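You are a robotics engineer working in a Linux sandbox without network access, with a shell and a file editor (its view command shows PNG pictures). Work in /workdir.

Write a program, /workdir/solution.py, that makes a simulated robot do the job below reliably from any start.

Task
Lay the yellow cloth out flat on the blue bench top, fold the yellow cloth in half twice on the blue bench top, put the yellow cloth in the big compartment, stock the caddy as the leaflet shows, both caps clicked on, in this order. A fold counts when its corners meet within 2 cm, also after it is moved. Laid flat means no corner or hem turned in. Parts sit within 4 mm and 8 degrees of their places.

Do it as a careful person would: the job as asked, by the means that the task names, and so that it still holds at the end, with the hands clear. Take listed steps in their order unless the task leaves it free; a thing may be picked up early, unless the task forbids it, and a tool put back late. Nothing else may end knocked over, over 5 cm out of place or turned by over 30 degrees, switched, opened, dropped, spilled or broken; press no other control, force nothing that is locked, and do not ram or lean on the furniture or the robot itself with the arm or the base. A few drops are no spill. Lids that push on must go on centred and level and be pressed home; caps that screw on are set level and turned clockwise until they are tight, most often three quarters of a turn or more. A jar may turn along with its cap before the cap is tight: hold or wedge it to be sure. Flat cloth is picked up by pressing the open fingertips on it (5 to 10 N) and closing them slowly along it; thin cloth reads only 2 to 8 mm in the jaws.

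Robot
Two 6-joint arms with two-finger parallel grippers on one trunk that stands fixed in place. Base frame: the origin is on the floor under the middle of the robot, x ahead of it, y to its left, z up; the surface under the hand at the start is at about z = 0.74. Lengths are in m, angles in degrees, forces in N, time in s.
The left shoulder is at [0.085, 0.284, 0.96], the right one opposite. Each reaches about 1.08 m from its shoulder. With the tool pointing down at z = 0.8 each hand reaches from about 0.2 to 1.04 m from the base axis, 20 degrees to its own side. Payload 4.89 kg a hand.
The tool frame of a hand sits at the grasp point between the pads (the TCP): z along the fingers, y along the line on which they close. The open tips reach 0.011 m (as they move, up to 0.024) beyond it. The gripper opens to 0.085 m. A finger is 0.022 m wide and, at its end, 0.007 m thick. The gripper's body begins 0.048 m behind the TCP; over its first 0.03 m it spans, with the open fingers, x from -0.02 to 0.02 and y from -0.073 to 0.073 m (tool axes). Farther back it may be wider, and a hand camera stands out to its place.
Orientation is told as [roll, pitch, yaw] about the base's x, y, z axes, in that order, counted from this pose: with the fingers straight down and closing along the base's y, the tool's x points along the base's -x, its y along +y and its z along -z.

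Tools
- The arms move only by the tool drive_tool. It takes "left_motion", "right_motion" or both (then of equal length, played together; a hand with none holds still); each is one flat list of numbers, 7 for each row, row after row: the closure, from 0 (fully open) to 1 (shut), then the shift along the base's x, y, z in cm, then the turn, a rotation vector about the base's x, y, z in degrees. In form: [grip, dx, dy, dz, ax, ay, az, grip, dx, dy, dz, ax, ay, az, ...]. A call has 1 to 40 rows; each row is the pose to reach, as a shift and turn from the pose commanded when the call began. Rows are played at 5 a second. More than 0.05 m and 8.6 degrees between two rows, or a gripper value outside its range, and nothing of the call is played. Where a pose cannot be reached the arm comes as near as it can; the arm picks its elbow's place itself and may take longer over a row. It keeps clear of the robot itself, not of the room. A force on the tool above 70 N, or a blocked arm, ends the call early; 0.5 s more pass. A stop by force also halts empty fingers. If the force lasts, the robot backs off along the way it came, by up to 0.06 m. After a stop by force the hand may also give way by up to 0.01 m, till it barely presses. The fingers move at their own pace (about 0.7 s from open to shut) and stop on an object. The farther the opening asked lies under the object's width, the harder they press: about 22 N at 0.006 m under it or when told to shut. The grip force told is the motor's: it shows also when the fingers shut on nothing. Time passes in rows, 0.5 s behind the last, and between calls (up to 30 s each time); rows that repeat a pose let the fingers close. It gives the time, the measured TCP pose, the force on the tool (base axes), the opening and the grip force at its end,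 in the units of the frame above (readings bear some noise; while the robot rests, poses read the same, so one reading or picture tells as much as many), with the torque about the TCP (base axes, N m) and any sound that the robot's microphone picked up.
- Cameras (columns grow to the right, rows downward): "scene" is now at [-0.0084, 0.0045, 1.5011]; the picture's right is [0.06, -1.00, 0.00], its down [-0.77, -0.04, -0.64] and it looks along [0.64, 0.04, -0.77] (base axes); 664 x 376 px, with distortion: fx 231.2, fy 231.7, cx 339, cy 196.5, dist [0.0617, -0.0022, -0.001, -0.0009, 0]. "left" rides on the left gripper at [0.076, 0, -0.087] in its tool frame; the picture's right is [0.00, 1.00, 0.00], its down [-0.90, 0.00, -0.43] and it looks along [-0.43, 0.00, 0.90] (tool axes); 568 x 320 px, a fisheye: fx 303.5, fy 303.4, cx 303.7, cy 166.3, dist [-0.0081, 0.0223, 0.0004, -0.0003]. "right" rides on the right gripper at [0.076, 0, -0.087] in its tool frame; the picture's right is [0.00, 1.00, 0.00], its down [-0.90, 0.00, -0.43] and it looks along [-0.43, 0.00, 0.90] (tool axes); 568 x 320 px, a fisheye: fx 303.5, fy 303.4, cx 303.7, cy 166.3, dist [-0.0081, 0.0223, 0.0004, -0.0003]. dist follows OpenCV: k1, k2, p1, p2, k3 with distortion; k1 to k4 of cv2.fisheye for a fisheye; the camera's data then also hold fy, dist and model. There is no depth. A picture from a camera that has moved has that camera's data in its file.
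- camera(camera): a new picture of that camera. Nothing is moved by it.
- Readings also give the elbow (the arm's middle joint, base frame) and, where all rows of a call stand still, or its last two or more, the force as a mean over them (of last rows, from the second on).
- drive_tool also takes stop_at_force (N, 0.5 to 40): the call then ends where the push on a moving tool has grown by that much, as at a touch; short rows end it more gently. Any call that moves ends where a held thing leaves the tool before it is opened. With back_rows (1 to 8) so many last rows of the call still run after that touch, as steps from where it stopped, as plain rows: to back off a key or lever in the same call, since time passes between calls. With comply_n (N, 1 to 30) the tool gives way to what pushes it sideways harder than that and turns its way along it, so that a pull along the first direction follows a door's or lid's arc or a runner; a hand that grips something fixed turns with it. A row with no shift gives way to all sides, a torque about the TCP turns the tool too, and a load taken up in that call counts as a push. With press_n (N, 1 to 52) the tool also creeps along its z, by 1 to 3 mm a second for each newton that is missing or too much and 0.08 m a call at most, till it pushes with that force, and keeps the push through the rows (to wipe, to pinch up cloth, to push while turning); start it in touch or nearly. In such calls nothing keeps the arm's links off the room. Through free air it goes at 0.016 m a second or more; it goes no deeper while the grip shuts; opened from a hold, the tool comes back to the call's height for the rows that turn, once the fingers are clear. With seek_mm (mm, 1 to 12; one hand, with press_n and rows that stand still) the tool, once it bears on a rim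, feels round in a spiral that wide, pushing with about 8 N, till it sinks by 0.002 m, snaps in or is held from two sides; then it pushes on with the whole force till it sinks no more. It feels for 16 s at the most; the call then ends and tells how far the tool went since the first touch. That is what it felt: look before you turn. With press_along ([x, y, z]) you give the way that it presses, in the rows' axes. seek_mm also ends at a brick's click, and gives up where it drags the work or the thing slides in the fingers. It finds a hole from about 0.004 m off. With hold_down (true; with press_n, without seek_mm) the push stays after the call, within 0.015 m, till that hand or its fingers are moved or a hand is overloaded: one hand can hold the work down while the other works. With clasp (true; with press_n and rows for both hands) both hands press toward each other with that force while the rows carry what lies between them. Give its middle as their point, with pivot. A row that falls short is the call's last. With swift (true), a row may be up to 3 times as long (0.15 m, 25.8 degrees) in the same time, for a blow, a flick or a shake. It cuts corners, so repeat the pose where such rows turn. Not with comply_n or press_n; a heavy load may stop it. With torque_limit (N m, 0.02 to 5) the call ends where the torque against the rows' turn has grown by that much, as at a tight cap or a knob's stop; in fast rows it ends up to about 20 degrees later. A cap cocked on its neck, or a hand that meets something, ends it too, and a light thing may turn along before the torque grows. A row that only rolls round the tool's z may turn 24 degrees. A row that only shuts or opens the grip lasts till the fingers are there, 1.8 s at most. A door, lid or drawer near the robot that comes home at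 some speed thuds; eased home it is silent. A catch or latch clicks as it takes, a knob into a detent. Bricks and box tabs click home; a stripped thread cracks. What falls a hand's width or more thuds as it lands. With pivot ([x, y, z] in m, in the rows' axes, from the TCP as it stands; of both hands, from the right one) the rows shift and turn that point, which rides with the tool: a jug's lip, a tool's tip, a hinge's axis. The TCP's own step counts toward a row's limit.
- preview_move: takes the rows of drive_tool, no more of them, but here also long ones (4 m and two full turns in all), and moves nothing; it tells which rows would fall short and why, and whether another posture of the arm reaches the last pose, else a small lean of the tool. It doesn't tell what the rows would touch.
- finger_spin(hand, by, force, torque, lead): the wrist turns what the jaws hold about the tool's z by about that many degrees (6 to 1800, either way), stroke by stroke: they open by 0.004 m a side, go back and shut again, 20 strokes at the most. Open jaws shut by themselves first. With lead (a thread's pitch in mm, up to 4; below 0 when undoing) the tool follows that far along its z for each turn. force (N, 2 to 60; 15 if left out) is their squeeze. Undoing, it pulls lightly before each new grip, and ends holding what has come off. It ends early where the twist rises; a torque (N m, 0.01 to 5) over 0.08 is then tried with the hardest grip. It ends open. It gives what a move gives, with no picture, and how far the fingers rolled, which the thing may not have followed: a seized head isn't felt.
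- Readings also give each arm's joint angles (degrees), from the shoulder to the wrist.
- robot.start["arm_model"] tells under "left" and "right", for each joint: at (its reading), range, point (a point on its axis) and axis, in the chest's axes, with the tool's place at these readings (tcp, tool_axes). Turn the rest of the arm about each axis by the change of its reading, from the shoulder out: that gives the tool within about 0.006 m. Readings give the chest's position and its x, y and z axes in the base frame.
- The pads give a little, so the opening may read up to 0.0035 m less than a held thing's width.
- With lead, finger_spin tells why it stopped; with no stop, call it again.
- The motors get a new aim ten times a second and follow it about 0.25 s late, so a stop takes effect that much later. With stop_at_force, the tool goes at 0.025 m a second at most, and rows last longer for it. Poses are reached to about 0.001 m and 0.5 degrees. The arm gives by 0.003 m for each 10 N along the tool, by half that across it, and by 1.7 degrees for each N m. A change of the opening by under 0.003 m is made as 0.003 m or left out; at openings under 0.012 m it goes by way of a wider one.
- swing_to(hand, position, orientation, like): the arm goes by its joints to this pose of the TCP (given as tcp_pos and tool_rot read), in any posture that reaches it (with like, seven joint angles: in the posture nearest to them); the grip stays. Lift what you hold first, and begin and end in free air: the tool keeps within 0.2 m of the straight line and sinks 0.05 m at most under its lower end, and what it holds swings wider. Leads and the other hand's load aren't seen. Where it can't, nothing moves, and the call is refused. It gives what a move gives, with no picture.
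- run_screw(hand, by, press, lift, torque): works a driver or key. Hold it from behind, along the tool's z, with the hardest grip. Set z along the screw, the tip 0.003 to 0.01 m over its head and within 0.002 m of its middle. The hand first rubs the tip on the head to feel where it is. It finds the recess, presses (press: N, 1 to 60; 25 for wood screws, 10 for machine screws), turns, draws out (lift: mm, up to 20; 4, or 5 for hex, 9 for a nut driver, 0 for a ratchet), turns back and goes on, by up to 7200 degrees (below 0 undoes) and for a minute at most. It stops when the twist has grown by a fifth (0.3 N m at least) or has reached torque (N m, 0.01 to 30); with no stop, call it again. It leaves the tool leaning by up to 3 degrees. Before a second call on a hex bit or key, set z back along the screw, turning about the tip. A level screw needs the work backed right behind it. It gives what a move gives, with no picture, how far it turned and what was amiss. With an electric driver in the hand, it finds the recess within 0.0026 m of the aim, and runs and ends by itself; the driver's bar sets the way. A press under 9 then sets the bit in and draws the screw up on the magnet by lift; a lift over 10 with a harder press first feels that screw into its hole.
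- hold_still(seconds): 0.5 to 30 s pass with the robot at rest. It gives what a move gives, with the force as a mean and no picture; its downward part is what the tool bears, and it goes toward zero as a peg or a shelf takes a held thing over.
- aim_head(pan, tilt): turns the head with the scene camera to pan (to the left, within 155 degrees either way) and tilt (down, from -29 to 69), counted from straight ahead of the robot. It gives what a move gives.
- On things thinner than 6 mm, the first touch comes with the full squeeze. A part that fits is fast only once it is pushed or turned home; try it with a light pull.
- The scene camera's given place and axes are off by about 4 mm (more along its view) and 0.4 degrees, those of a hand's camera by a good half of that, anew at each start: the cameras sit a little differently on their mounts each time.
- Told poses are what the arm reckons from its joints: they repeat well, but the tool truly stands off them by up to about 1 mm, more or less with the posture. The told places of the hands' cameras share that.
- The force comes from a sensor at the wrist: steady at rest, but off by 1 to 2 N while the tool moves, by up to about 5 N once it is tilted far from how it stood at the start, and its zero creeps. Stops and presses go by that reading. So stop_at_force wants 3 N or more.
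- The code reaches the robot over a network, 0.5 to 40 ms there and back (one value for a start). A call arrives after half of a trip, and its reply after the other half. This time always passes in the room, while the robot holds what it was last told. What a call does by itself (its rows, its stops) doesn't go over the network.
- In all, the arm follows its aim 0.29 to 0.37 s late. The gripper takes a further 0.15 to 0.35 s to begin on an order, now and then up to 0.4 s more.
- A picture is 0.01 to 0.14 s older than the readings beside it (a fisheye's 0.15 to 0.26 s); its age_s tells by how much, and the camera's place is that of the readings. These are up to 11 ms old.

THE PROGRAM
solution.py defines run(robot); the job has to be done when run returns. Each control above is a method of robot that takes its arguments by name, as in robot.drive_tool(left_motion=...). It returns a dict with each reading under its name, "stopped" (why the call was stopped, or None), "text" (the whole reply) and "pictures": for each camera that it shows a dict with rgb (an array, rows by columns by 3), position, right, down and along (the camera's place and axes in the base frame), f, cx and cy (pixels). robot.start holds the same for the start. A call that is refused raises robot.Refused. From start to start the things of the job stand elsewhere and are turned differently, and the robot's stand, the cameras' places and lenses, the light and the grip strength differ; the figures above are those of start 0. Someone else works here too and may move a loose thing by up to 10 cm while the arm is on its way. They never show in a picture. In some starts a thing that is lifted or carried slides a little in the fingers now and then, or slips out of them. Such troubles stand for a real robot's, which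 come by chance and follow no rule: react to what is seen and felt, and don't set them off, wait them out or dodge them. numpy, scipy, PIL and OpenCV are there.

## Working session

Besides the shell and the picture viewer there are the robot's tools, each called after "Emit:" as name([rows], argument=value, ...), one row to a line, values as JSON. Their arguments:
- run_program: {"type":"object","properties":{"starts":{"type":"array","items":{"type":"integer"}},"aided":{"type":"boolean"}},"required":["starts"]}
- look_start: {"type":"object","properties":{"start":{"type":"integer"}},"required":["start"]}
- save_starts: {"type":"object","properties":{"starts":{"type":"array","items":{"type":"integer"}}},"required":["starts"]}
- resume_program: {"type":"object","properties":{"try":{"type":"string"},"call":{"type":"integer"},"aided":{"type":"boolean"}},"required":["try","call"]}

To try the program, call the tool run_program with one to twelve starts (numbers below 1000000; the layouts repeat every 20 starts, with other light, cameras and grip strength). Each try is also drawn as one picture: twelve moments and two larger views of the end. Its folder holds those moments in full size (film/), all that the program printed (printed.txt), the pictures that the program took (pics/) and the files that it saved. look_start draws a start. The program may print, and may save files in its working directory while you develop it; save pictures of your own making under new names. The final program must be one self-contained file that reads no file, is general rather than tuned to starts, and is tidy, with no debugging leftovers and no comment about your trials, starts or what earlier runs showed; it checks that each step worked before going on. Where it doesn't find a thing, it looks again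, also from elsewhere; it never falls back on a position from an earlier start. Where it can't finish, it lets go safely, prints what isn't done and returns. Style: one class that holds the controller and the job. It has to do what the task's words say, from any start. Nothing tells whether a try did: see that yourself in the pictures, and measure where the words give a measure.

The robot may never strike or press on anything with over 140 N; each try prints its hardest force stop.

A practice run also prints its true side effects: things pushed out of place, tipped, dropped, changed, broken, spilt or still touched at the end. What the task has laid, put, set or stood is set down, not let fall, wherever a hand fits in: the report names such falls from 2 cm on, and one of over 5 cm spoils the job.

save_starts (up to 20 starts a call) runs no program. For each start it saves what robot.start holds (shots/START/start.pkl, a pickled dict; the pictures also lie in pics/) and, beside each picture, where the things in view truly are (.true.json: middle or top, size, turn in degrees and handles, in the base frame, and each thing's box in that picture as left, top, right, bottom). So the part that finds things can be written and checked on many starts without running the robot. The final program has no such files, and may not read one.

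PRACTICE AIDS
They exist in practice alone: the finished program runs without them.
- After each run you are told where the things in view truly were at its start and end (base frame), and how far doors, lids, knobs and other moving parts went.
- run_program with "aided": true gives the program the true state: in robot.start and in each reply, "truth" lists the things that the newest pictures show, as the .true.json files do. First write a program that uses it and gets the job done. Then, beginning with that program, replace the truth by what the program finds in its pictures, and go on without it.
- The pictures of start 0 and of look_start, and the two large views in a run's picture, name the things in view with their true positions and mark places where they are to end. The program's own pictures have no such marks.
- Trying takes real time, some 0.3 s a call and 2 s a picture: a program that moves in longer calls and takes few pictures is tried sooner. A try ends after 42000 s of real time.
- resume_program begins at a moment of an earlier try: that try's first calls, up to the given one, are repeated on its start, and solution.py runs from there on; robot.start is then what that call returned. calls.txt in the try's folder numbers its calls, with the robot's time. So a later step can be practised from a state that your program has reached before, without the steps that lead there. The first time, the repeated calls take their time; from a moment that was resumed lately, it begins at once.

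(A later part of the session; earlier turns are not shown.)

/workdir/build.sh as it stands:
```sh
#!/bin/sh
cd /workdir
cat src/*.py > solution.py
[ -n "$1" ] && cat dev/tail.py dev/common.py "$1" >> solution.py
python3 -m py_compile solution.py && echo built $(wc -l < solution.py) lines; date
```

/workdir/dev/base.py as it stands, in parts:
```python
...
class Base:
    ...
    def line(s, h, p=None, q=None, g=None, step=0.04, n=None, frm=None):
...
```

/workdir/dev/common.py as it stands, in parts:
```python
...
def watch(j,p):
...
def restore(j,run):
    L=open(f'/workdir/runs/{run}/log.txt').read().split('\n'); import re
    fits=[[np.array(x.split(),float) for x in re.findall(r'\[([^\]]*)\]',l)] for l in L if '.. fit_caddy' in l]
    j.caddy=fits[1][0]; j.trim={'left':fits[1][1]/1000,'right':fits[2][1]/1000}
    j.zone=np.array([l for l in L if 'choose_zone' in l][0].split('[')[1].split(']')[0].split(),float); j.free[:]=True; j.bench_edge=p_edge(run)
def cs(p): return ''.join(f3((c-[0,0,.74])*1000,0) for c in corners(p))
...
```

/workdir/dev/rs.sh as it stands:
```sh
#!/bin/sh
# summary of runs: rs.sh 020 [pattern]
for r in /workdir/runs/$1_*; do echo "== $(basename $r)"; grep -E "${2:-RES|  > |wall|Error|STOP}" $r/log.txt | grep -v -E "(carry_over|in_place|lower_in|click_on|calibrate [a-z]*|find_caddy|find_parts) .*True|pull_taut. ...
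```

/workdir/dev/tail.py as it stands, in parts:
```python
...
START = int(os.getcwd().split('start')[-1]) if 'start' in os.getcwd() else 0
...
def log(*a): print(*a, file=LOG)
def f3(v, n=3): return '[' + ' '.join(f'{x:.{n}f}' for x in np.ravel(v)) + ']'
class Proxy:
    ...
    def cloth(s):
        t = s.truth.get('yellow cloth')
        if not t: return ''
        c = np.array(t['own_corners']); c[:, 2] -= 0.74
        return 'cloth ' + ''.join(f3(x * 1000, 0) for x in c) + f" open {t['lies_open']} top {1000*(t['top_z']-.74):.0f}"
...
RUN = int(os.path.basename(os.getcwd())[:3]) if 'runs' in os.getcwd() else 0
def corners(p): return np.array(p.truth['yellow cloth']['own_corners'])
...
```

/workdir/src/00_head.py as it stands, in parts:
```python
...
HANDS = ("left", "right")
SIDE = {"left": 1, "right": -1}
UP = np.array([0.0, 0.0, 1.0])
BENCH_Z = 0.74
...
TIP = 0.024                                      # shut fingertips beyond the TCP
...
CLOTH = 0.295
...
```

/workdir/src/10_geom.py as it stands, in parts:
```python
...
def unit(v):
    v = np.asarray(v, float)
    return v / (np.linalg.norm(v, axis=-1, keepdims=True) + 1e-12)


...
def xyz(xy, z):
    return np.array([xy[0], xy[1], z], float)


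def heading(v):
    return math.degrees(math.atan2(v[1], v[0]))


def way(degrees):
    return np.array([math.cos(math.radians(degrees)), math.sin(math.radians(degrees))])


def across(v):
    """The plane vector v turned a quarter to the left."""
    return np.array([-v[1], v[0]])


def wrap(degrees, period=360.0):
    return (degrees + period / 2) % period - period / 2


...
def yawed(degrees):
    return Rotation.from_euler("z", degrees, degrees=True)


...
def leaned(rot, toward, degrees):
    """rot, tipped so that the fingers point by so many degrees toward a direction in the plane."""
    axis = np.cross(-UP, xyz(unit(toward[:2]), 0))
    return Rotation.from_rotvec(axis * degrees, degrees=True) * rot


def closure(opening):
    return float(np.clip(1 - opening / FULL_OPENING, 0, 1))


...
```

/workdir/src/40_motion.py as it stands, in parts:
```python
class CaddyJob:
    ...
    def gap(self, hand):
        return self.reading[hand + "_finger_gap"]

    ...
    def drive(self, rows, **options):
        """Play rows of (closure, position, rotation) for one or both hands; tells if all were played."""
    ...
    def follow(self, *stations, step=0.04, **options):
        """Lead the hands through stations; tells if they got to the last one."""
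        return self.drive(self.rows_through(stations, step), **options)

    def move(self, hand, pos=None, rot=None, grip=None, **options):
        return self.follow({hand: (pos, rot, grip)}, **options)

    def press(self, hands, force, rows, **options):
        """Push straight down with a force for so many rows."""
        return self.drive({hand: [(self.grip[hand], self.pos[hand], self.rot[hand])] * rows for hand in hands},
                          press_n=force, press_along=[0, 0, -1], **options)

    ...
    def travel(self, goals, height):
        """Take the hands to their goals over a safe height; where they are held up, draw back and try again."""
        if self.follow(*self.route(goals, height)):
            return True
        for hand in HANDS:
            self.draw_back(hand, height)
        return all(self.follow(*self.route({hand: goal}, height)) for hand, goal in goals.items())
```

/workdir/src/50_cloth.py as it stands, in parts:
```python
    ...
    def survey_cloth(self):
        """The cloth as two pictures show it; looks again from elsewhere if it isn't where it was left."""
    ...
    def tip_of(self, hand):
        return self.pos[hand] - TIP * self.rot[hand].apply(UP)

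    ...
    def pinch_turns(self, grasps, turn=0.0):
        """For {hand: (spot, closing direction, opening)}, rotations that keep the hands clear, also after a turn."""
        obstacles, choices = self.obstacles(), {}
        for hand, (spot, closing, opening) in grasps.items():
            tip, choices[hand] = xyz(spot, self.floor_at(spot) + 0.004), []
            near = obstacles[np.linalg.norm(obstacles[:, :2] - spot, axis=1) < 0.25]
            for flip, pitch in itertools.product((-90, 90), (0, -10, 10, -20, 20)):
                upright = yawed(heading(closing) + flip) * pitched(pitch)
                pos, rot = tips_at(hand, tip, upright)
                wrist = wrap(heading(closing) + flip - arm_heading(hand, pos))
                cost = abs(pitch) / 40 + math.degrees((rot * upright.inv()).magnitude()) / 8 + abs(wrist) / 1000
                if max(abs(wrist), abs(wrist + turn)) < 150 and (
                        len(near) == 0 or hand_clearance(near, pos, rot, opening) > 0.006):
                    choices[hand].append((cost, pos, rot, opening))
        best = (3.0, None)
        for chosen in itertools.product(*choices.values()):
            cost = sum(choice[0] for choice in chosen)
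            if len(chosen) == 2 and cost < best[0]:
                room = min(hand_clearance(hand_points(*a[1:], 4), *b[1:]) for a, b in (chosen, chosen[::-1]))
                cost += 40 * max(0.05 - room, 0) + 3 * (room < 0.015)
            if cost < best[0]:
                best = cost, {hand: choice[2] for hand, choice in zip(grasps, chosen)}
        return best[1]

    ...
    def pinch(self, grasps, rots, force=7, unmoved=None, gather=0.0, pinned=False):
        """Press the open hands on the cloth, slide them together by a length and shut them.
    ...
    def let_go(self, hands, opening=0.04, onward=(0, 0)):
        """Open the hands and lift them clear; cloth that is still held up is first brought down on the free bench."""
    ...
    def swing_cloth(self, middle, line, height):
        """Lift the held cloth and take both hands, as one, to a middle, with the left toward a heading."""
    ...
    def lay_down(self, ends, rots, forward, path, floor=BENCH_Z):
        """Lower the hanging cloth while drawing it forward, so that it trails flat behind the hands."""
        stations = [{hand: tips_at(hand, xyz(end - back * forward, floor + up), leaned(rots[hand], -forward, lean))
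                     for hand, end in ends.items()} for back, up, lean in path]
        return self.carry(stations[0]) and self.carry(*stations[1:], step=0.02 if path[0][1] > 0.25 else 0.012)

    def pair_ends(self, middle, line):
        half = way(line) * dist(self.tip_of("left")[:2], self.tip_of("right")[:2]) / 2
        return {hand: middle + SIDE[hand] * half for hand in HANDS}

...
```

View /workdir/tmp/a.png

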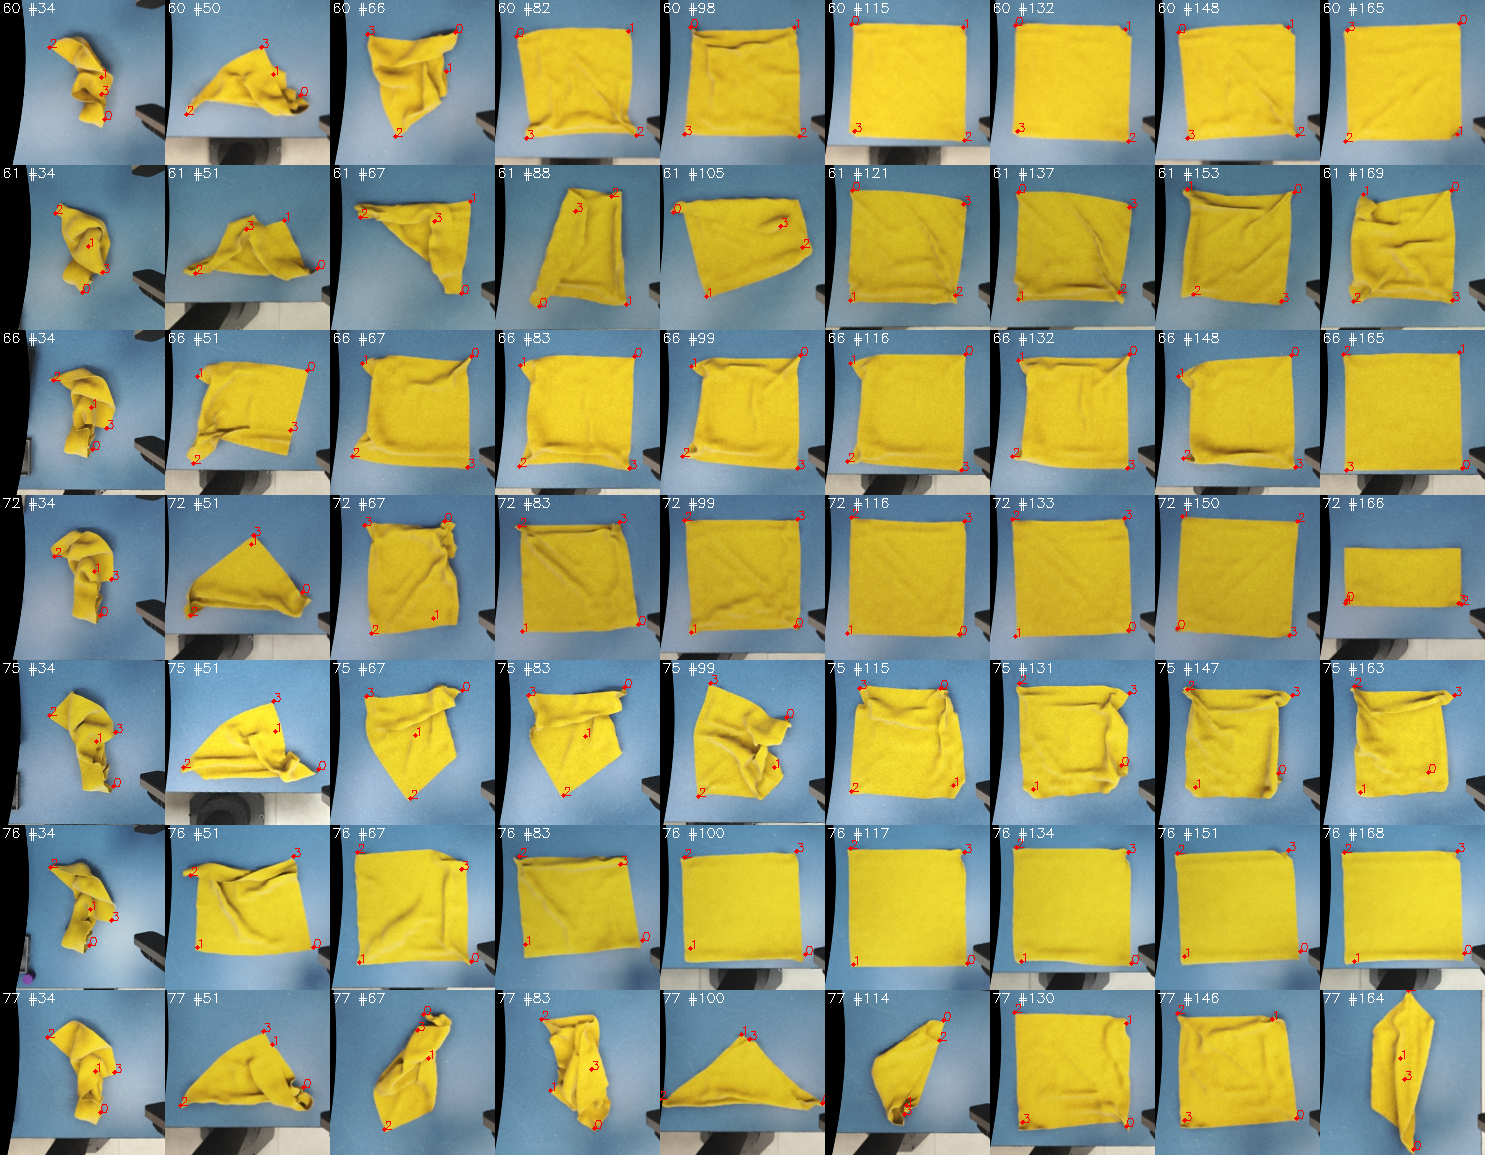

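```bash
cd /workdir
for s in 64 68 65 79; do grep -B1 -m1 "S 0.5\|survey_cloth -> 0.5[0-3] \[\(30\|29\|14\)" runs/028_start$s/log.txt | head -1 | cut -c1-50; done
cat > dev/x20.py <<'E'
def strip(p):
    C=corners(p); o=np.argsort(-C[:,1]); return C[o[:2]].mean(0)[:2],C[o[2:]].mean(0)[:2],o
def exp(j, p):
    p.show=False; restore(j,'028_start%d'%START); h='right'
    log(cs(p))
    for dy,force,slow,w in ((0,10,.003,.045),(.045,20,0,.045),(-.045,20,.003,.045),(.02,5,.003,.045),(-.02,30,0,.045),(.065,10,0,.045),(-.065,15,.0015,.045)):
        L,R,o=strip(p); line=unit(L-R); spot=(L+R)/2+dy*line-across(line)*0.021; rot=yawed(heading(line)-90)
        j.travel({h:(xyz(spot,.74+TIP+.02),rot,closure(w))},.8); j.move(h,xyz(spot,.74+TIP+.002),step=.005)
        B=corners(p)
        seq=[w]*4+(list(np.arange(w-slow,.0145,-slow)) if slow else [])+[0,0]
        j.drive({h:[(closure(g),j.pos[h],rot) for g in seq]},press_n=force,press_along=[0,0,-1]); F=j.force(h); g=j.gap(h)
        A=corners(p); j.move(h,j.pos[h]+.03*UP,step=.012)
        log('RES',dy,force,slow,'F',f3(F,0),'gap %.1f %.1f'%(g*1000,j.gap(h)*1000),'L',f3((A-B)[o[:2],:2]@line*1000,0),o[:2],'R',f3((A-B)[o[2:],:2]@line*1000,0),o[2:])
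        j.move(h,xyz(spot,.74+TIP+.003),step=.012)
        j.drive({h:[(closure(g),j.pos[h],rot) for g in (0,0,0,w,w)]},press_n=force,press_along=[0,0,-1]); j.move(h,j.pos[h]+.04*UP)
        log('RES   after',cs(p))
E
./build.sh dev/x20.py
```

```text
#84 camera right view_cloth<survey_cloth
#100 camera right view_cloth<survey_cloth
#101 camera right view_cloth<survey_cloth
#118 camera right view_cloth<survey_cloth
built 1732 lines
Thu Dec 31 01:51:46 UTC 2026
```

Emit:
resume_program(try="028_start64", call=84, aided=true)

```text
start 64: the program ran to its end; ended at 310 s after 49 calls; force stops 5, the hardest at 153 N; side effects: none; picture: runs/029_start64/film.png
truly, at the start (base frame, m): yellow cloth middle [0.591, -0.251, 0.76], its own corners [[0.5, -0.308, 0.741], [0.6, -0.264, 0.741], [0.653, -0.13, 0.743], [0.588, -0.314, 0.741]], 21% lying open; blue bench top top [0.73, 0.17, 0.74], turned -90.0 degrees; big compartment top [0.615, 0.149, 0.748], turned -95.0 degrees; cleaning caddy middle [0.609, 0.09, 0.756], turned -95.0 degrees; spray bottle middle [0.406, 0.206, 0.794], turned 85.0 degrees; dust puffer middle [0.418, 0.142, 0.8], turned -90.0 degrees; gel pot middle [0.418, -0.046, 0.766], turned -90.0 degrees; key brush middle [0.361, 0.064, 0.781], turned -87.0 degrees; swab tube middle [0.434, 0.082, 0.783], turned -13.0 degrees; spray cap middle [0.361, 0.135, 0.752], turned -90.0 degrees; swab tube cap middle [0.418, 0.007, 0.752], turned -90.0 degrees; caddy leaflet middle [0.869, 0.153, 0.873], turned -88.0 degrees; stock tray middle [0.418, 0.1, 0.746], turned -90.0 degrees
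truly, at the end (base frame, m): yellow cloth middle [0.453, -0.318, 0.744], its own corners [[0.361, -0.419, 0.741], [0.379, -0.204, 0.743], [0.377, -0.19, 0.746], [0.375, -0.428, 0.744]], 46% lying open; blue bench top top [0.73, 0.17, 0.74], turned -90.0 degrees; big compartment top [0.615, 0.149, 0.748], turned -95.0 degrees; cleaning caddy middle [0.609, 0.09, 0.756], turned -95.0 degrees; spray bottle middle [0.406, 0.206, 0.794], turned 85.0 degrees; dust puffer middle [0.418, 0.142, 0.8], turned -90.0 degrees; gel pot middle [0.418, -0.046, 0.766], turned -90.0 degrees; key brush middle [0.361, 0.064, 0.781], turned -87.0 degrees; swab tube middle [0.434, 0.082, 0.783], turned -13.0 degrees; spray cap middle [0.361, 0.135, 0.752], turned -90.0 degrees; swab tube cap middle [0.418, 0.007, 0.752], turned -90.0 degrees; stock tray middle [0.418, 0.1, 0.746], turned -90.0 degrees
```

```bash
cd /workdir; dev/rs.sh 029 'RES|wall|Error' 200
```

```text
== 029_start64
RES 0 10 0.003 F [-1 0 14] gap 2.4 2.4 L [-10 -18] [2 1] R [9 42] [3 0]
RES   after [381 -426 1][400 -183 1][406 -166 4][408 -457 5]
RES 0.045 20 0 F [2 0 2] gap 10.8 10.8 L [-13 -13] [2 1] R [11 13] [0 3]
RES   after [375 -412 1][402 -182 1][404 -167 4][397 -442 4]
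RES -0.045 20 0.003 F [0 0 4] gap 21.2 9.6 L [-2 -1] [2 1] R [19 11] [0 3]
RES   after [365 -389 1][398 -182 1][400 -168 4][386 -425 4]
RES 0.02 5 0.003 F [-1 -0 5] gap 4.0 4.0 L [-24 -23] [2 1] R [-4 -3] [0 3]
RES   after [365 -395 1][398 -185 4][395 -174 4][385 -430 4]
RES -0.02 30 0 F [-1 -0 4] gap 2.8 2.8 L [-10 -11] [2 1] R [19 19] [0 3]
RES   after [363 -414 1][383 -197 2][383 -183 5][377 -424 4]
RES 0.065 10 0 F [-6 -1 34] gap 4.8 4.8 L [-21 -16] [2 1] R [-1 -1] [0 3]
RES   after [363 -415 1][383 -199 3][380 -186 6][377 -426 4]
RES -0.065 15 0.0015 F [0 0 5] gap 0.0 0.0 L [-4 -4] [2 1] R [-24 -21] [0 3]
RES   after [361 -419 1][379 -204 3][377 -190 6][375 -428 4]
wall 955
```

```bash
cd /workdir; grep -E "STOP" runs/029_start64/log.txt | cut -c1-260; grep -n -i "force\b.*N\|stopped" runs/029_start64/calls.txt | tail -8 | cut -c1-200; echo; for r in 021 028; do grep -h "^#.* pinch<" runs/${r}_*/log.txt | grep -oE "F\[[^]]*\]" | tr -d 'F[]' | awk '{print $3}' | sort -n | tail -8 | tr '\n' ' '; echo; done
```

```text
#10 t205.8  R[0.4234 -0.2633 0.7672][-0 0 -2] F[1.6 0.2 2.3] g10.8/28 STOP stopped in row 5 (right hand): the force on the tool passed its limit at 141 N (the readin stops so far: 1, the hardest at 141 N stopped in row 5 (right hand): the force on the tool pas
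#13 t209.6  R[0.4225 -0.2637 0.7655][-0 -0 -2] F[-0.4 0.3 0.5] g45.6/0 STOP stopped in row 4 (right hand): the force on the tool passed its limit at 98 N (the reading stops so far: 2, the hardest at 141 N stopped in row 4 (right hand): the force on the tool pa
#17 t243.4  R[0.4144 -0.3473 0.7666][0 -0 -4] F[0.0 0.5 4.2] g21.2/0 STOP stopped in row 12 (right hand): the force on the tool passed its limit at 88 N (the readin stops so far: 3, the hardest at 141 N stopped in row 12 (right hand): the force on the tool pas
#20 t248.0  R[0.4127 -0.3467 0.7661][0 0 -4] F[0.2 0.6 -0.3] g44.8/0 STOP stopped in row 4 (right hand): the force on the tool passed its limit at 83 N (the reading stops so far: 4, the hardest at 141 N stopped in row 4 (right hand): the force on the tool pass
#31 t271.2  R[0.4068 -0.3180 0.7692][-0 -0 -6] F[-0.8 -0.2 4.5] g2.8/6 STOP stopped in row 5 (right hand): the force on the tool passed its limit at 153 N (the readin stops so far: 5, the hardest at 153 N stopped in row 5 (right hand): the force on the tool pa

10.2 10.3 10.6 11.7 12.0 28.7 31.0 46.6 
11.5 14.0 15.0 17.7 17.7 19.8 21.7 21.9 
```

```bash
cd /workdir
cat > dev/x21.py <<'E'
LAY_AND_DOUBLE=((0.38,0.29,0),(0.38,0.05,30),(0.325,0.018,30),(0.18,0.015,0),(0,0.015,0))
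DOUBLE=((0.06,0.085,0),(0.124,0.108,0),(0.186,0.075,0),(0.24,0.014,0))
IN=((0.115,0.16,0),(0.115,0.118,0),(0.095,0.09,0),(0.05,0.045,0),(0.012,0.014,0),(0,0.011,0))
def take(j,p,cloth,side,lean,force,w=0.04,beyond=.006):
    a,b,b2,a2=np.roll(cloth.quad.corners,-side,0); out=unit(a+b-a2-b2); line=-across(out); mid=(a2+b2)/2
    if line@[1,1]<0: a,b,line=b,a,-line
    along,aside=(cloth.edge-mid)@out,(cloth.edge-mid)@line
    tracks={h:(c-mid)@line-SIDE[h]*.016 for h,c in zip(HANDS,(a,b))}
    length=max(along[np.abs(aside-t)<.012].max() for t in tracks.values())
    G={h:(mid+t*line+out*(length+beyond-w/2),out,w) for h,t in tracks.items()}
    rots=j.pinch_turns(G,wrap(90-heading(line))); B=corners(p)
    ok=j.pinch(G,{h:leaned(rots[h],-out,lean) for h in HANDS},force,None,pinned=True)
    log('RES take',ok,'len %.3f'%length,'gap %.1f %.1f'%(j.gap('left')*1e3,j.gap('right')*1e3),cs(p),tips(j)); return ok
def tips(j): return ' tips '+''.join(f3(j.tip_of(h)*1000-[0,0,740],0) for h in HANDS)
def mx(p): return ' max %.0f'%(1000*np.linalg.norm(corners(p)[:,None]-corners(p),axis=-1).max())
def exp(j, p):
    p.show=False; restore(j,'028_start%d'%START); watch(j,p)
    j.cloth_at=corners(p).mean(0)[:2]+[.07,0],CLOTH
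    c=j.survey_cloth(); S=lambda c:np.roll(c.quad.corners,-1,0)-c.quad.corners
    log('RES start',cs(p))
    if not take(j,p,c,np.argmin(S(c)[:,0]),4,7): return
    end=np.array([j.bench_edge+.325,j.zone[1]])
    ok,rots=j.swing_cloth(end-[.2,0],90,BENCH_Z+.29); ends=j.pair_ends(end,90)
    log('RES hang',cs(p),tips(j))
    j.lay_down(ends,rots,way(0),LAY_AND_DOUBLE); log('RES dragged',cs(p),tips(j))
    j.lay_down(ends,rots,way(0),DOUBLE); log('RES doubled',cs(p),tips(j))
    j.let_go(HANDS,.03,(-.012,0)); log('RES released',cs(p),mx(p))
    j.cloth_at=end-[.19,0],.2
    for fw in (-1,1):
        c=j.survey_cloth()
        if not take(j,p,c,np.argmax(fw*S(c)[:,1]),6,8,.044,.007): return
        end=j.zone+[fw*.04,0]; ok,rots=j.swing_cloth(end-[fw*.115,0],90,BENCH_Z+.2); log('RES hang',cs(p),tips(j))
        j.lay_down(j.pair_ends(end,90),rots,way(90-90*fw),IN); log('RES laid',cs(p),mx(p))
        j.let_go(HANDS,.024); log('RES carried',fw,cs(p),mx(p)); j.cloth_at=j.zone,.2
    j.survey_cloth()
E
./build.sh dev/x21.py
```

```text
built 1751 lines
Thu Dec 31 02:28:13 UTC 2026
```

Emit:
resume_program(try="028_start64", call=84, aided=true)

```text
start 64: the program ran to its end; ended at 301 s after 48 calls; force stops 0; side effects: none; picture: runs/030_start64/film.png
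truly, at the start (base frame, m): yellow cloth middle [0.591, -0.251, 0.76], its own corners [[0.5, -0.308, 0.741], [0.6, -0.264, 0.741], [0.653, -0.13, 0.743], [0.588, -0.314, 0.741]], 21% lying open; blue bench top top [0.73, 0.17, 0.74], turned -90.0 degrees; big compartment top [0.615, 0.149, 0.748], turned -95.0 degrees; cleaning caddy middle [0.609, 0.09, 0.756], turned -95.0 degrees; spray bottle middle [0.406, 0.206, 0.794], turned 85.0 degrees; dust puffer middle [0.418, 0.142, 0.8], turned -90.0 degrees; gel pot middle [0.418, -0.046, 0.766], turned -90.0 degrees; key brush middle [0.361, 0.064, 0.781], turned -87.0 degrees; swab tube middle [0.434, 0.082, 0.783], turned -13.0 degrees; spray cap middle [0.361, 0.135, 0.752], turned -90.0 degrees; swab tube cap middle [0.418, 0.007, 0.752], turned -90.0 degrees; caddy leaflet middle [0.869, 0.153, 0.873], turned -88.0 degrees; stock tray middle [0.418, 0.1, 0.746], turned -90.0 degrees
truly, at the end (base frame, m): yellow cloth middle [0.526, -0.303, 0.751], its own corners [[0.478, -0.397, 0.747], [0.466, -0.377, 0.741], [0.462, -0.29, 0.741], [0.479, -0.301, 0.741]], 26% lying open; blue bench top top [0.73, 0.17, 0.74], turned -90.0 degrees; big compartment top [0.615, 0.149, 0.748], turned -95.0 degrees; cleaning caddy middle [0.609, 0.09, 0.756], turned -95.0 degrees; spray bottle middle [0.406, 0.206, 0.794], turned 85.0 degrees; dust puffer middle [0.418, 0.142, 0.8], turned -90.0 degrees; gel pot middle [0.418, -0.046, 0.766], turned -90.0 degrees; key brush middle [0.361, 0.064, 0.781], turned -87.0 degrees; swab tube middle [0.434, 0.082, 0.783], turned -13.0 degrees; spray cap middle [0.361, 0.135, 0.752], turned -90.0 degrees; swab tube cap middle [0.418, 0.007, 0.752], turned -90.0 degrees;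 stock tray middle [0.418, 0.1, 0.746], turned -90.0 degrees
```

```bash
cd /workdir; dev/rs.sh 030 'RES|wall|Error|STOP' 200;  S=300 N=3 python3 dev/fv.py 030
```

```text
== 030_start64
RES start [412 -463 2][413 -164 4][410 -163 2][410 -459 1]
RES take True len 0.300 gap 7.2 4.0 [410 -459 3][416 -195 27][410 -196 25][409 -456 1]  tips [542 -195 24][427 -195 28]
RES hang [469 -383 20][461 -383 290][462 -386 287][443 -377 18]  tips [463 -256 290][463 -372 290]
RES dragged [405 -387 1][662 -383 14][662 -386 11][403 -385 5]  tips [663 -256 15][663 -372 15]
RES doubled [406 -388 1][421 -383 13][422 -386 10][404 -385 6]  tips [423 -256 14][423 -372 14]
RES released [406 -388 1][407 -385 9][406 -384 7][404 -386 2]  max 9
RES take True len 0.143 gap 5.6 5.6 [437 -383 22][436 -385 36][438 -381 33][436 -380 32]  tips [436 -257 28][440 -373 26]
RES hang [617 -383 196][616 -384 210][618 -380 207][616 -379 206]  tips [619 -256 200][619 -372 200]
RES laid [502 -383 6][501 -384 20][502 -380 18][501 -379 17]  max 14
RES carried -1 [479 -385 1][471 -382 17][467 -377 12][479 -378 3]  max 18
RES take True len 0.143 gap 11.6 10.8 [469 -391 1][464 -383 16][460 -380 11][470 -384 6]  tips [593 -265 23][578 -387 26]
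RES hang [477 -383 69][472 -376 84][444 -285 37][472 -296 37]  tips [469 -252 200][469 -376 200]
RES laid [478 -397 7][465 -376 1][462 -290 1][479 -302 1]  max 108
RES carried 1 [478 -397 7][466 -377 1][462 -290 1][479 -301 1]  max 108
wall 918
```

View /workdir/tmp/a.png

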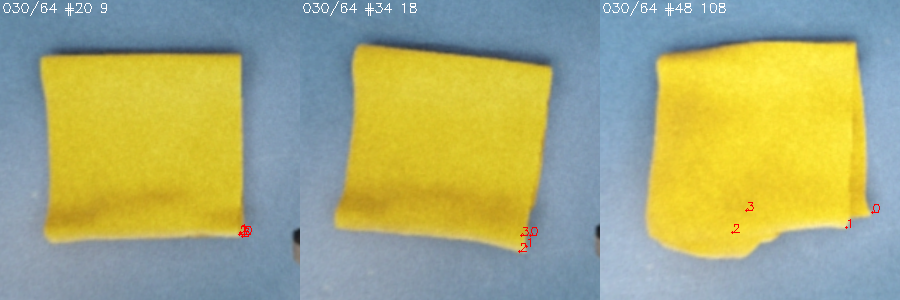

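```bash
cd /workdir
python3 - <<'E'
s=open('/workdir/dev/x21.py').read()
s=s[:s.index('def exp(')]+'''def exp(j, p):
    p.show=False; restore(j,'028_start%d'%START); watch(j,p)
    j.cloth_at=corners(p).mean(0)[:2]+[.07,.07],.2
    c=j.survey_cloth(); S=lambda c:np.roll(c.quad.corners,-1,0)-c.quad.corners
    w,beyond,tilt={31:(.03,.005,6),32:(.044,.007,3),33:(.03,.005,3)}[RUN]
    if not take(j,p,c,np.argmin(S(c)[:,1]),tilt,8,w,beyond): return
    d=.044-w; path=[(b+d*b/.115,u+d*(u>.05),l) for b,u,l in IN]
    end=j.zone+[-.06,0]; ok,rots=j.swing_cloth(end+[.115,0],90,BENCH_Z+.19); log('RES hang',cs(p),tips(j))
    j.lay_down(j.pair_ends(end,90),rots,way(180),path); log('RES laid',cs(p),mx(p),tips(j))
    t=j.tip_of('right'); j.let_go(HANDS,.016); log('RES carried',cs(p),mx(p))
    h='right'; at=t[:2]+[-.012,0]; r=j.rot[h]
    j.follow({h:(xyz(at,.81),r,1.0)},{h:(xyz(at,.80),)},{h:(xyz(at,.77),)},step=.008); j.press([h],8,6); log('RES pressed',cs(p),mx(p)); j.move(h,j.pos[h]+.04*UP,step=.01); j.move(h,j.pos[h]+.01*UP)
    log('RES patted',cs(p),mx(p))
'''
open('/workdir/dev/x22.py','w').write(s)
E
./build.sh dev/x22.py; grep -n "^#2[0-9] \|^#19 " runs/030_start64/log.txt | cut -c1-200 | head -12;  tail -32 runs/030_start64/calls.txt | head -5 | cut -c1-100
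```

```text
built 1744 lines
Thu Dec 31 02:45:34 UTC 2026
29:#19 t233.2 view_cloth<survey_cloth R[0.5279 -0.4105 0.9581][-0 25 -90] F[1.2 1.0 -0.7] g85.2/0 
30:#20 camera right view_cloth<survey_cloth
32:#21 t240.0 pinch<take L[0.4135 -0.2491 0.8113][6 -20 -90] F[-0.8 -1.4 0.8] g44.0/0 R[0.4165 -0.3736 0.8138][-6 0 92] F[-0.1 0.3 0.2] g44.4/0 
33:#22 t241.0 pinch<take L[0.4134 -0.2491 0.7766][6 -20 -90] F[-0.4 -1.2 0.3] g44.0/0 R[0.4169 -0.3739 0.7784][-6 0 92] F[0.1 0.7 0.0] g44.4/0 
34:#23 t242.3 pinch<take L[0.4138 -0.2495 0.7669][6 -20 -90] F[-1.2 -1.3 3.9] g44.0/0 R[0.4169 -0.3739 0.7674][-6 0 92] F[0.5 0.1 0.8] g44.4/0 
35:#24 t246.2 pinch<take L[0.4328 -0.2488 0.7679][7 -20 -91] F[-3.5 -4.1 9.1] g6.0/22 R[0.4365 -0.3724 0.7677][-6 0 92] F[-2.6 1.7 8.9] g6.0/25 
36:#25 t247.4 pinch<take L[0.4332 -0.2481 0.7897][6 -20 -91] F[-0.6 -1.7 0.2] g5.6/21 R[0.4359 -0.3729 0.7902][-6 0 92] F[0.3 0.1 -0.5] g5.6/24 
39:#26 t250.9 swing_cloth L[0.6165 -0.2474 0.9614][6 -20 -92] F[-0.7 -2.0 0.3] g5.6/21 R[0.6165 -0.3721 0.9642][-6 -0 90] F[0.1 -0.1 0.2] g5.6/24 
41:#27 t251.9 lay_down L[0.6166 -0.2474 0.9215][6 -20 -92] F[-0.6 -2.0 0.6] g5.6/21 R[0.6164 -0.3722 0.9243][-6 -0 90] F[0.5 -0.5 1.6] g5.6/24 
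42:#28 t256.6 lay_down L[0.5015 -0.2477 0.7721][6 -20 -92] F[-0.3 -1.5 0.3] g5.6/21 R[0.5012 -0.3725 0.7746][-6 -0 90] F[0.4 1.2 0.6] g5.6/24 
45:#29 t258.0 let_go L[0.5013 -0.2477 0.7722][6 -20 -92] F[-0.5 -1.5 0.4] g23.6/0 R[0.5012 -0.3725 0.7746][-6 -0 90] F[0.2 0.6 0.7] g23.6/0 
101 231.3 s drive_tool
102 231.3 s camera
103 233.2 s drive_tool
104 233.2 s camera
105 240.0 s drive_tool
```

```bash
cd /workdir; python3 - <<'E'
s=open('src/50_cloth.py').read()
s=s.replace("(0, -10, 10, -20, 20))","(0, -6, 6, -12, 12, -20, 20))").replace("cost = abs(pitch) / 40 +","cost = (pitch / 25) ** 2 +").replace("40 * max(0.05 - room, 0)","40 * max(0.038 - room, 0)")
open('src/50_cloth.py','w').write(s)
E
./build.sh dev/x22.py
```

```text
built 1744 lines
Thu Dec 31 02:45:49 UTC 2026
```

Emit:
resume_program(try="030_start64", call=104, aided=true)

```text
start 64: the program ran to its end; ended at 271 s after 18 calls; force stops 0; side effects: care cloth is still touched; picture: runs/031_start64/film.png
truly, at the start (base frame, m): yellow cloth middle [0.591, -0.251, 0.76], its own corners [[0.5, -0.308, 0.741], [0.6, -0.264, 0.741], [0.653, -0.13, 0.743], [0.588, -0.314, 0.741]], 21% lying open; blue bench top top [0.73, 0.17, 0.74], turned -90.0 degrees; big compartment top [0.615, 0.149, 0.748], turned -95.0 degrees; cleaning caddy middle [0.609, 0.09, 0.756], turned -95.0 degrees; spray bottle middle [0.406, 0.206, 0.794], turned 85.0 degrees; dust puffer middle [0.418, 0.142, 0.8], turned -90.0 degrees; gel pot middle [0.418, -0.046, 0.766], turned -90.0 degrees; key brush middle [0.361, 0.064, 0.781], turned -87.0 degrees; swab tube middle [0.434, 0.082, 0.783], turned -13.0 degrees; spray cap middle [0.361, 0.135, 0.752], turned -90.0 degrees; swab tube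 cap middle [0.418, 0.007, 0.752], turned -90.0 degrees; caddy leaflet middle [0.869, 0.153, 0.873], turned -88.0 degrees; stock tray middle [0.418, 0.1, 0.746], turned -90.0 degrees
truly, at the end (base frame, m): yellow cloth middle [0.532, -0.312, 0.753], its own corners [[0.481, -0.387, 0.741], [0.434, -0.35, 0.742], [0.434, -0.353, 0.741], [0.478, -0.384, 0.742]], 26% lying open; blue bench top top [0.73, 0.17, 0.74], turned -90.0 degrees; big compartment top [0.615, 0.149, 0.748], turned -95.0 degrees; cleaning caddy middle [0.609, 0.09, 0.756], turned -95.0 degrees; spray bottle middle [0.406, 0.206, 0.794], turned 85.0 degrees; dust puffer middle [0.418, 0.142, 0.8], turned -90.0 degrees; gel pot middle [0.418, -0.046, 0.766], turned -90.0 degrees; key brush middle [0.361, 0.064, 0.781], turned -87.0 degrees; swab tube middle [0.434, 0.082, 0.783], turned -13.0 degrees; spray cap middle [0.361, 0.135, 0.752], turned -90.0 degrees; swab tube cap middle [0.418, 0.007, 0.752], turned -90.0 degrees; stock tray middle [0.418, 0.1, 0.746], turned -90.0 degrees
```

Emit:
resume_program(try="030_start64", call=104, aided=true)

```text
start 64: the program ran to its end; ended at 270 s after 18 calls; force stops 0; side effects: care cloth is still touched; picture: runs/032_start64/film.png
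truly, at the start (base frame, m): yellow cloth middle [0.591, -0.251, 0.76], its own corners [[0.5, -0.308, 0.741], [0.6, -0.264, 0.741], [0.653, -0.13, 0.743], [0.588, -0.314, 0.741]], 21% lying open; blue bench top top [0.73, 0.17, 0.74], turned -90.0 degrees; big compartment top [0.615, 0.149, 0.748], turned -95.0 degrees; cleaning caddy middle [0.609, 0.09, 0.756], turned -95.0 degrees; spray bottle middle [0.406, 0.206, 0.794], turned 85.0 degrees; dust puffer middle [0.418, 0.142, 0.8], turned -90.0 degrees; gel pot middle [0.418, -0.046, 0.766], turned -90.0 degrees; key brush middle [0.361, 0.064, 0.781], turned -87.0 degrees; swab tube middle [0.434, 0.082, 0.783], turned -13.0 degrees; spray cap middle [0.361, 0.135, 0.752], turned -90.0 degrees; swab tube cap middle [0.418, 0.007, 0.752], turned -90.0 degrees; caddy leaflet middle [0.869, 0.153, 0.873], turned -88.0 degrees; stock tray middle [0.418, 0.1, 0.746], turned -90.0 degrees
truly, at the end (base frame, m): yellow cloth middle [0.509, -0.316, 0.755], its own corners [[0.457, -0.381, 0.741], [0.471, -0.382, 0.805], [0.472, -0.382, 0.802], [0.462, -0.384, 0.743]], 24% lying open; blue bench top top [0.73, 0.17, 0.74], turned -90.0 degrees; big compartment top [0.615, 0.149, 0.748], turned -95.0 degrees; cleaning caddy middle [0.609, 0.09, 0.756], turned -95.0 degrees; spray bottle middle [0.406, 0.206, 0.794], turned 85.0 degrees; dust puffer middle [0.418, 0.142, 0.8], turned -90.0 degrees; gel pot middle [0.418, -0.046, 0.766], turned -90.0 degrees; key brush middle [0.361, 0.064, 0.781], turned -87.0 degrees; swab tube middle [0.434, 0.082, 0.783], turned -13.0 degrees; spray cap middle [0.361, 0.135, 0.752], turned -90.0 degrees; swab tube cap middle [0.418, 0.007, 0.752], turned -90.0 degrees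; stock tray middle [0.418, 0.1, 0.746], turned -90.0 degrees
```

Emit:
resume_program(try="030_start64", call=104, aided=true)

```text
start 64: the program ran to its end; ended at 269 s after 18 calls; force stops 0; side effects: care cloth is still touched; picture: runs/033_start64/film.png
truly, at the start (base frame, m): yellow cloth middle [0.591, -0.251, 0.76], its own corners [[0.5, -0.308, 0.741], [0.6, -0.264, 0.741], [0.653, -0.13, 0.743], [0.588, -0.314, 0.741]], 21% lying open; blue bench top top [0.73, 0.17, 0.74], turned -90.0 degrees; big compartment top [0.615, 0.149, 0.748], turned -95.0 degrees; cleaning caddy middle [0.609, 0.09, 0.756], turned -95.0 degrees; spray bottle middle [0.406, 0.206, 0.794], turned 85.0 degrees; dust puffer middle [0.418, 0.142, 0.8], turned -90.0 degrees; gel pot middle [0.418, -0.046, 0.766], turned -90.0 degrees; key brush middle [0.361, 0.064, 0.781], turned -87.0 degrees; swab tube middle [0.434, 0.082, 0.783], turned -13.0 degrees; spray cap middle [0.361, 0.135, 0.752], turned -90.0 degrees; swab tube cap middle [0.418, 0.007, 0.752], turned -90.0 degrees; caddy leaflet middle [0.869, 0.153, 0.873], turned -88.0 degrees; stock tray middle [0.418, 0.1, 0.746], turned -90.0 degrees
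truly, at the end (base frame, m): yellow cloth middle [0.533, -0.309, 0.752], its own corners [[0.48, -0.38, 0.741], [0.437, -0.356, 0.743], [0.435, -0.355, 0.741], [0.481, -0.379, 0.744]], 26% lying open; blue bench top top [0.73, 0.17, 0.74], turned -90.0 degrees; big compartment top [0.615, 0.149, 0.748], turned -95.0 degrees; cleaning caddy middle [0.609, 0.09, 0.756], turned -95.0 degrees; spray bottle middle [0.406, 0.206, 0.794], turned 85.0 degrees; dust puffer middle [0.418, 0.142, 0.8], turned -90.0 degrees; gel pot middle [0.418, -0.046, 0.766], turned -90.0 degrees; key brush middle [0.361, 0.064, 0.781], turned -87.0 degrees; swab tube middle [0.434, 0.082, 0.783], turned -13.0 degrees; spray cap middle [0.361, 0.135, 0.752], turned -90.0 degrees; swab tube cap middle [0.418, 0.007, 0.752], turned -90.0 degrees; stock tray middle [0.418, 0.1, 0.746], turned -90.0 degrees
```

```bash
cd /workdir; for r in 031 032 033; do dev/rs.sh $r 'RES|wall|Error|STOP' 200; grep "pinch<" runs/${r}_start64/log.txt | sed -n '3,4p' | cut -c1-170; done; ls -l --time-style=full-iso runs/03[123]_start64/log.txt | cut -c30-
```

```text
== 031_start64
RES take True len 0.142 gap 6.4 4.4 [410 -385 1][427 -386 31][428 -384 32][411 -382 11]  tips [425 -257 24][428 -373 25]
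RES hang [487 -388 1][597 -385 196][598 -383 197][488 -384 11]  tips [599 -256 190][599 -372 190]
RES laid [480 -386 1][482 -386 17][483 -384 18][480 -382 7]  max 17  tips [484 -256 11][484 -373 13]
RES carried [481 -387 1][435 -350 3][435 -353 1][479 -383 4]  max 59
RES pressed [481 -387 1][434 -351 3][435 -353 2][479 -383 0]  max 59
RES patted [481 -387 1][434 -350 2][434 -353 1][478 -384 2]  max 60
wall 230
#7 t246.2 pinch<take L[0.4087 -0.2550 0.7682][6 -6 -89] F[-0.4 -1.4 0.4] g29.6/0 R[0.4131 -0.3763 0.7679][-6 -6 92] F[0.6 1.0 0.2] g30.4/0 
#8 t248.6 pinch<take L[0.4219 -0.2552 0.7670][7 -6 -89] F[-2.8 -2.3 8.7] g6.4/16 R[0.4253 -0.3756 0.7673][-6 -6 92] F[-2.4 2.0 11.2] g5.6/20 
== 032_start64
RES take True len 0.143 gap 7.2 5.2 [409 -377 1][438 -385 38][438 -385 35][438 -381 23]  tips [436 -257 24][439 -373 27]
RES hang [550 -341 148][597 -385 202][598 -384 199][597 -381 187]  tips [599 -256 190][599 -372 190]
RES laid [457 -375 7][482 -384 23][483 -384 20][482 -380 8]  max 31  tips [484 -256 11][484 -372 11]
RES carried [457 -378 1][477 -384 82][477 -384 80][474 -382 6]  max 84
RES pressed [457 -380 1][471 -382 17][472 -382 15][463 -385 2]  max 21
RES patted [457 -381 1][471 -382 65][472 -382 62][462 -384 3]  max 66
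wall 258
#7 t246.2 pinch<take L[0.4153 -0.2544 0.7680][3 -6 -89] F[-0.4 -1.3 0.4] g44.0/0 R[0.4190 -0.3759 0.7679][-3 -6 92] F[0.5 1.0 -0.1] g44.4/0 
#8 t250.1 pinch<take L[0.4337 -0.2550 0.7670][3 -6 -89] F[-2.9 -1.3 7.9] g7.2/22 R[0.4380 -0.3753 0.7680][-3 -6 92] F[-1.7 1.6 8.9] g5.2/24 
== 033_start64
RES take True len 0.143 gap 6.4 4.8 [414 -384 1][427 -387 30][428 -385 31][416 -383 9]  tips [424 -257 24][428 -373 27]
RES hang [488 -381 1][598 -386 194][599 -383 195][490 -380 9]  tips [599 -256 190][599 -372 190]
RES laid [480 -380 1][483 -386 14][484 -384 15][480 -378 4]  max 15  tips [484 -256 11][484 -372 11]
RES carried [480 -380 1][440 -356 3][437 -356 1][480 -379 4]  max 49
RES pressed [480 -380 1][438 -357 3][437 -356 1][481 -379 2]  max 50
RES patted [480 -380 1][437 -356 3][435 -355 1][481 -379 4]  max 52
wall 208
#7 t246.1 pinch<take L[0.4103 -0.2548 0.7682][3 -6 -88] F[-0.6 -1.1 0.2] g29.6/0 R[0.4136 -0.3766 0.7682][-3 -6 92] F[0.8 0.7 1.1] g30.4/0 
#8 t248.6 pinch<take L[0.4226 -0.2551 0.7672][3 -6 -88] F[-3.2 -0.8 8.7] g6.4/17 R[0.4264 -0.3760 0.7683][-3 -6 92] F[-1.8 -0.5 9.8] g5.2/24 
 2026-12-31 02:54:51.232907763 +0000 runs/031_start64/log.txt
 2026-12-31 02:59:56.199144768 +0000 runs/032_start64/log.txt
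 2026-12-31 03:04:24.824381714 +0000 runs/033_start64/log.txt
```

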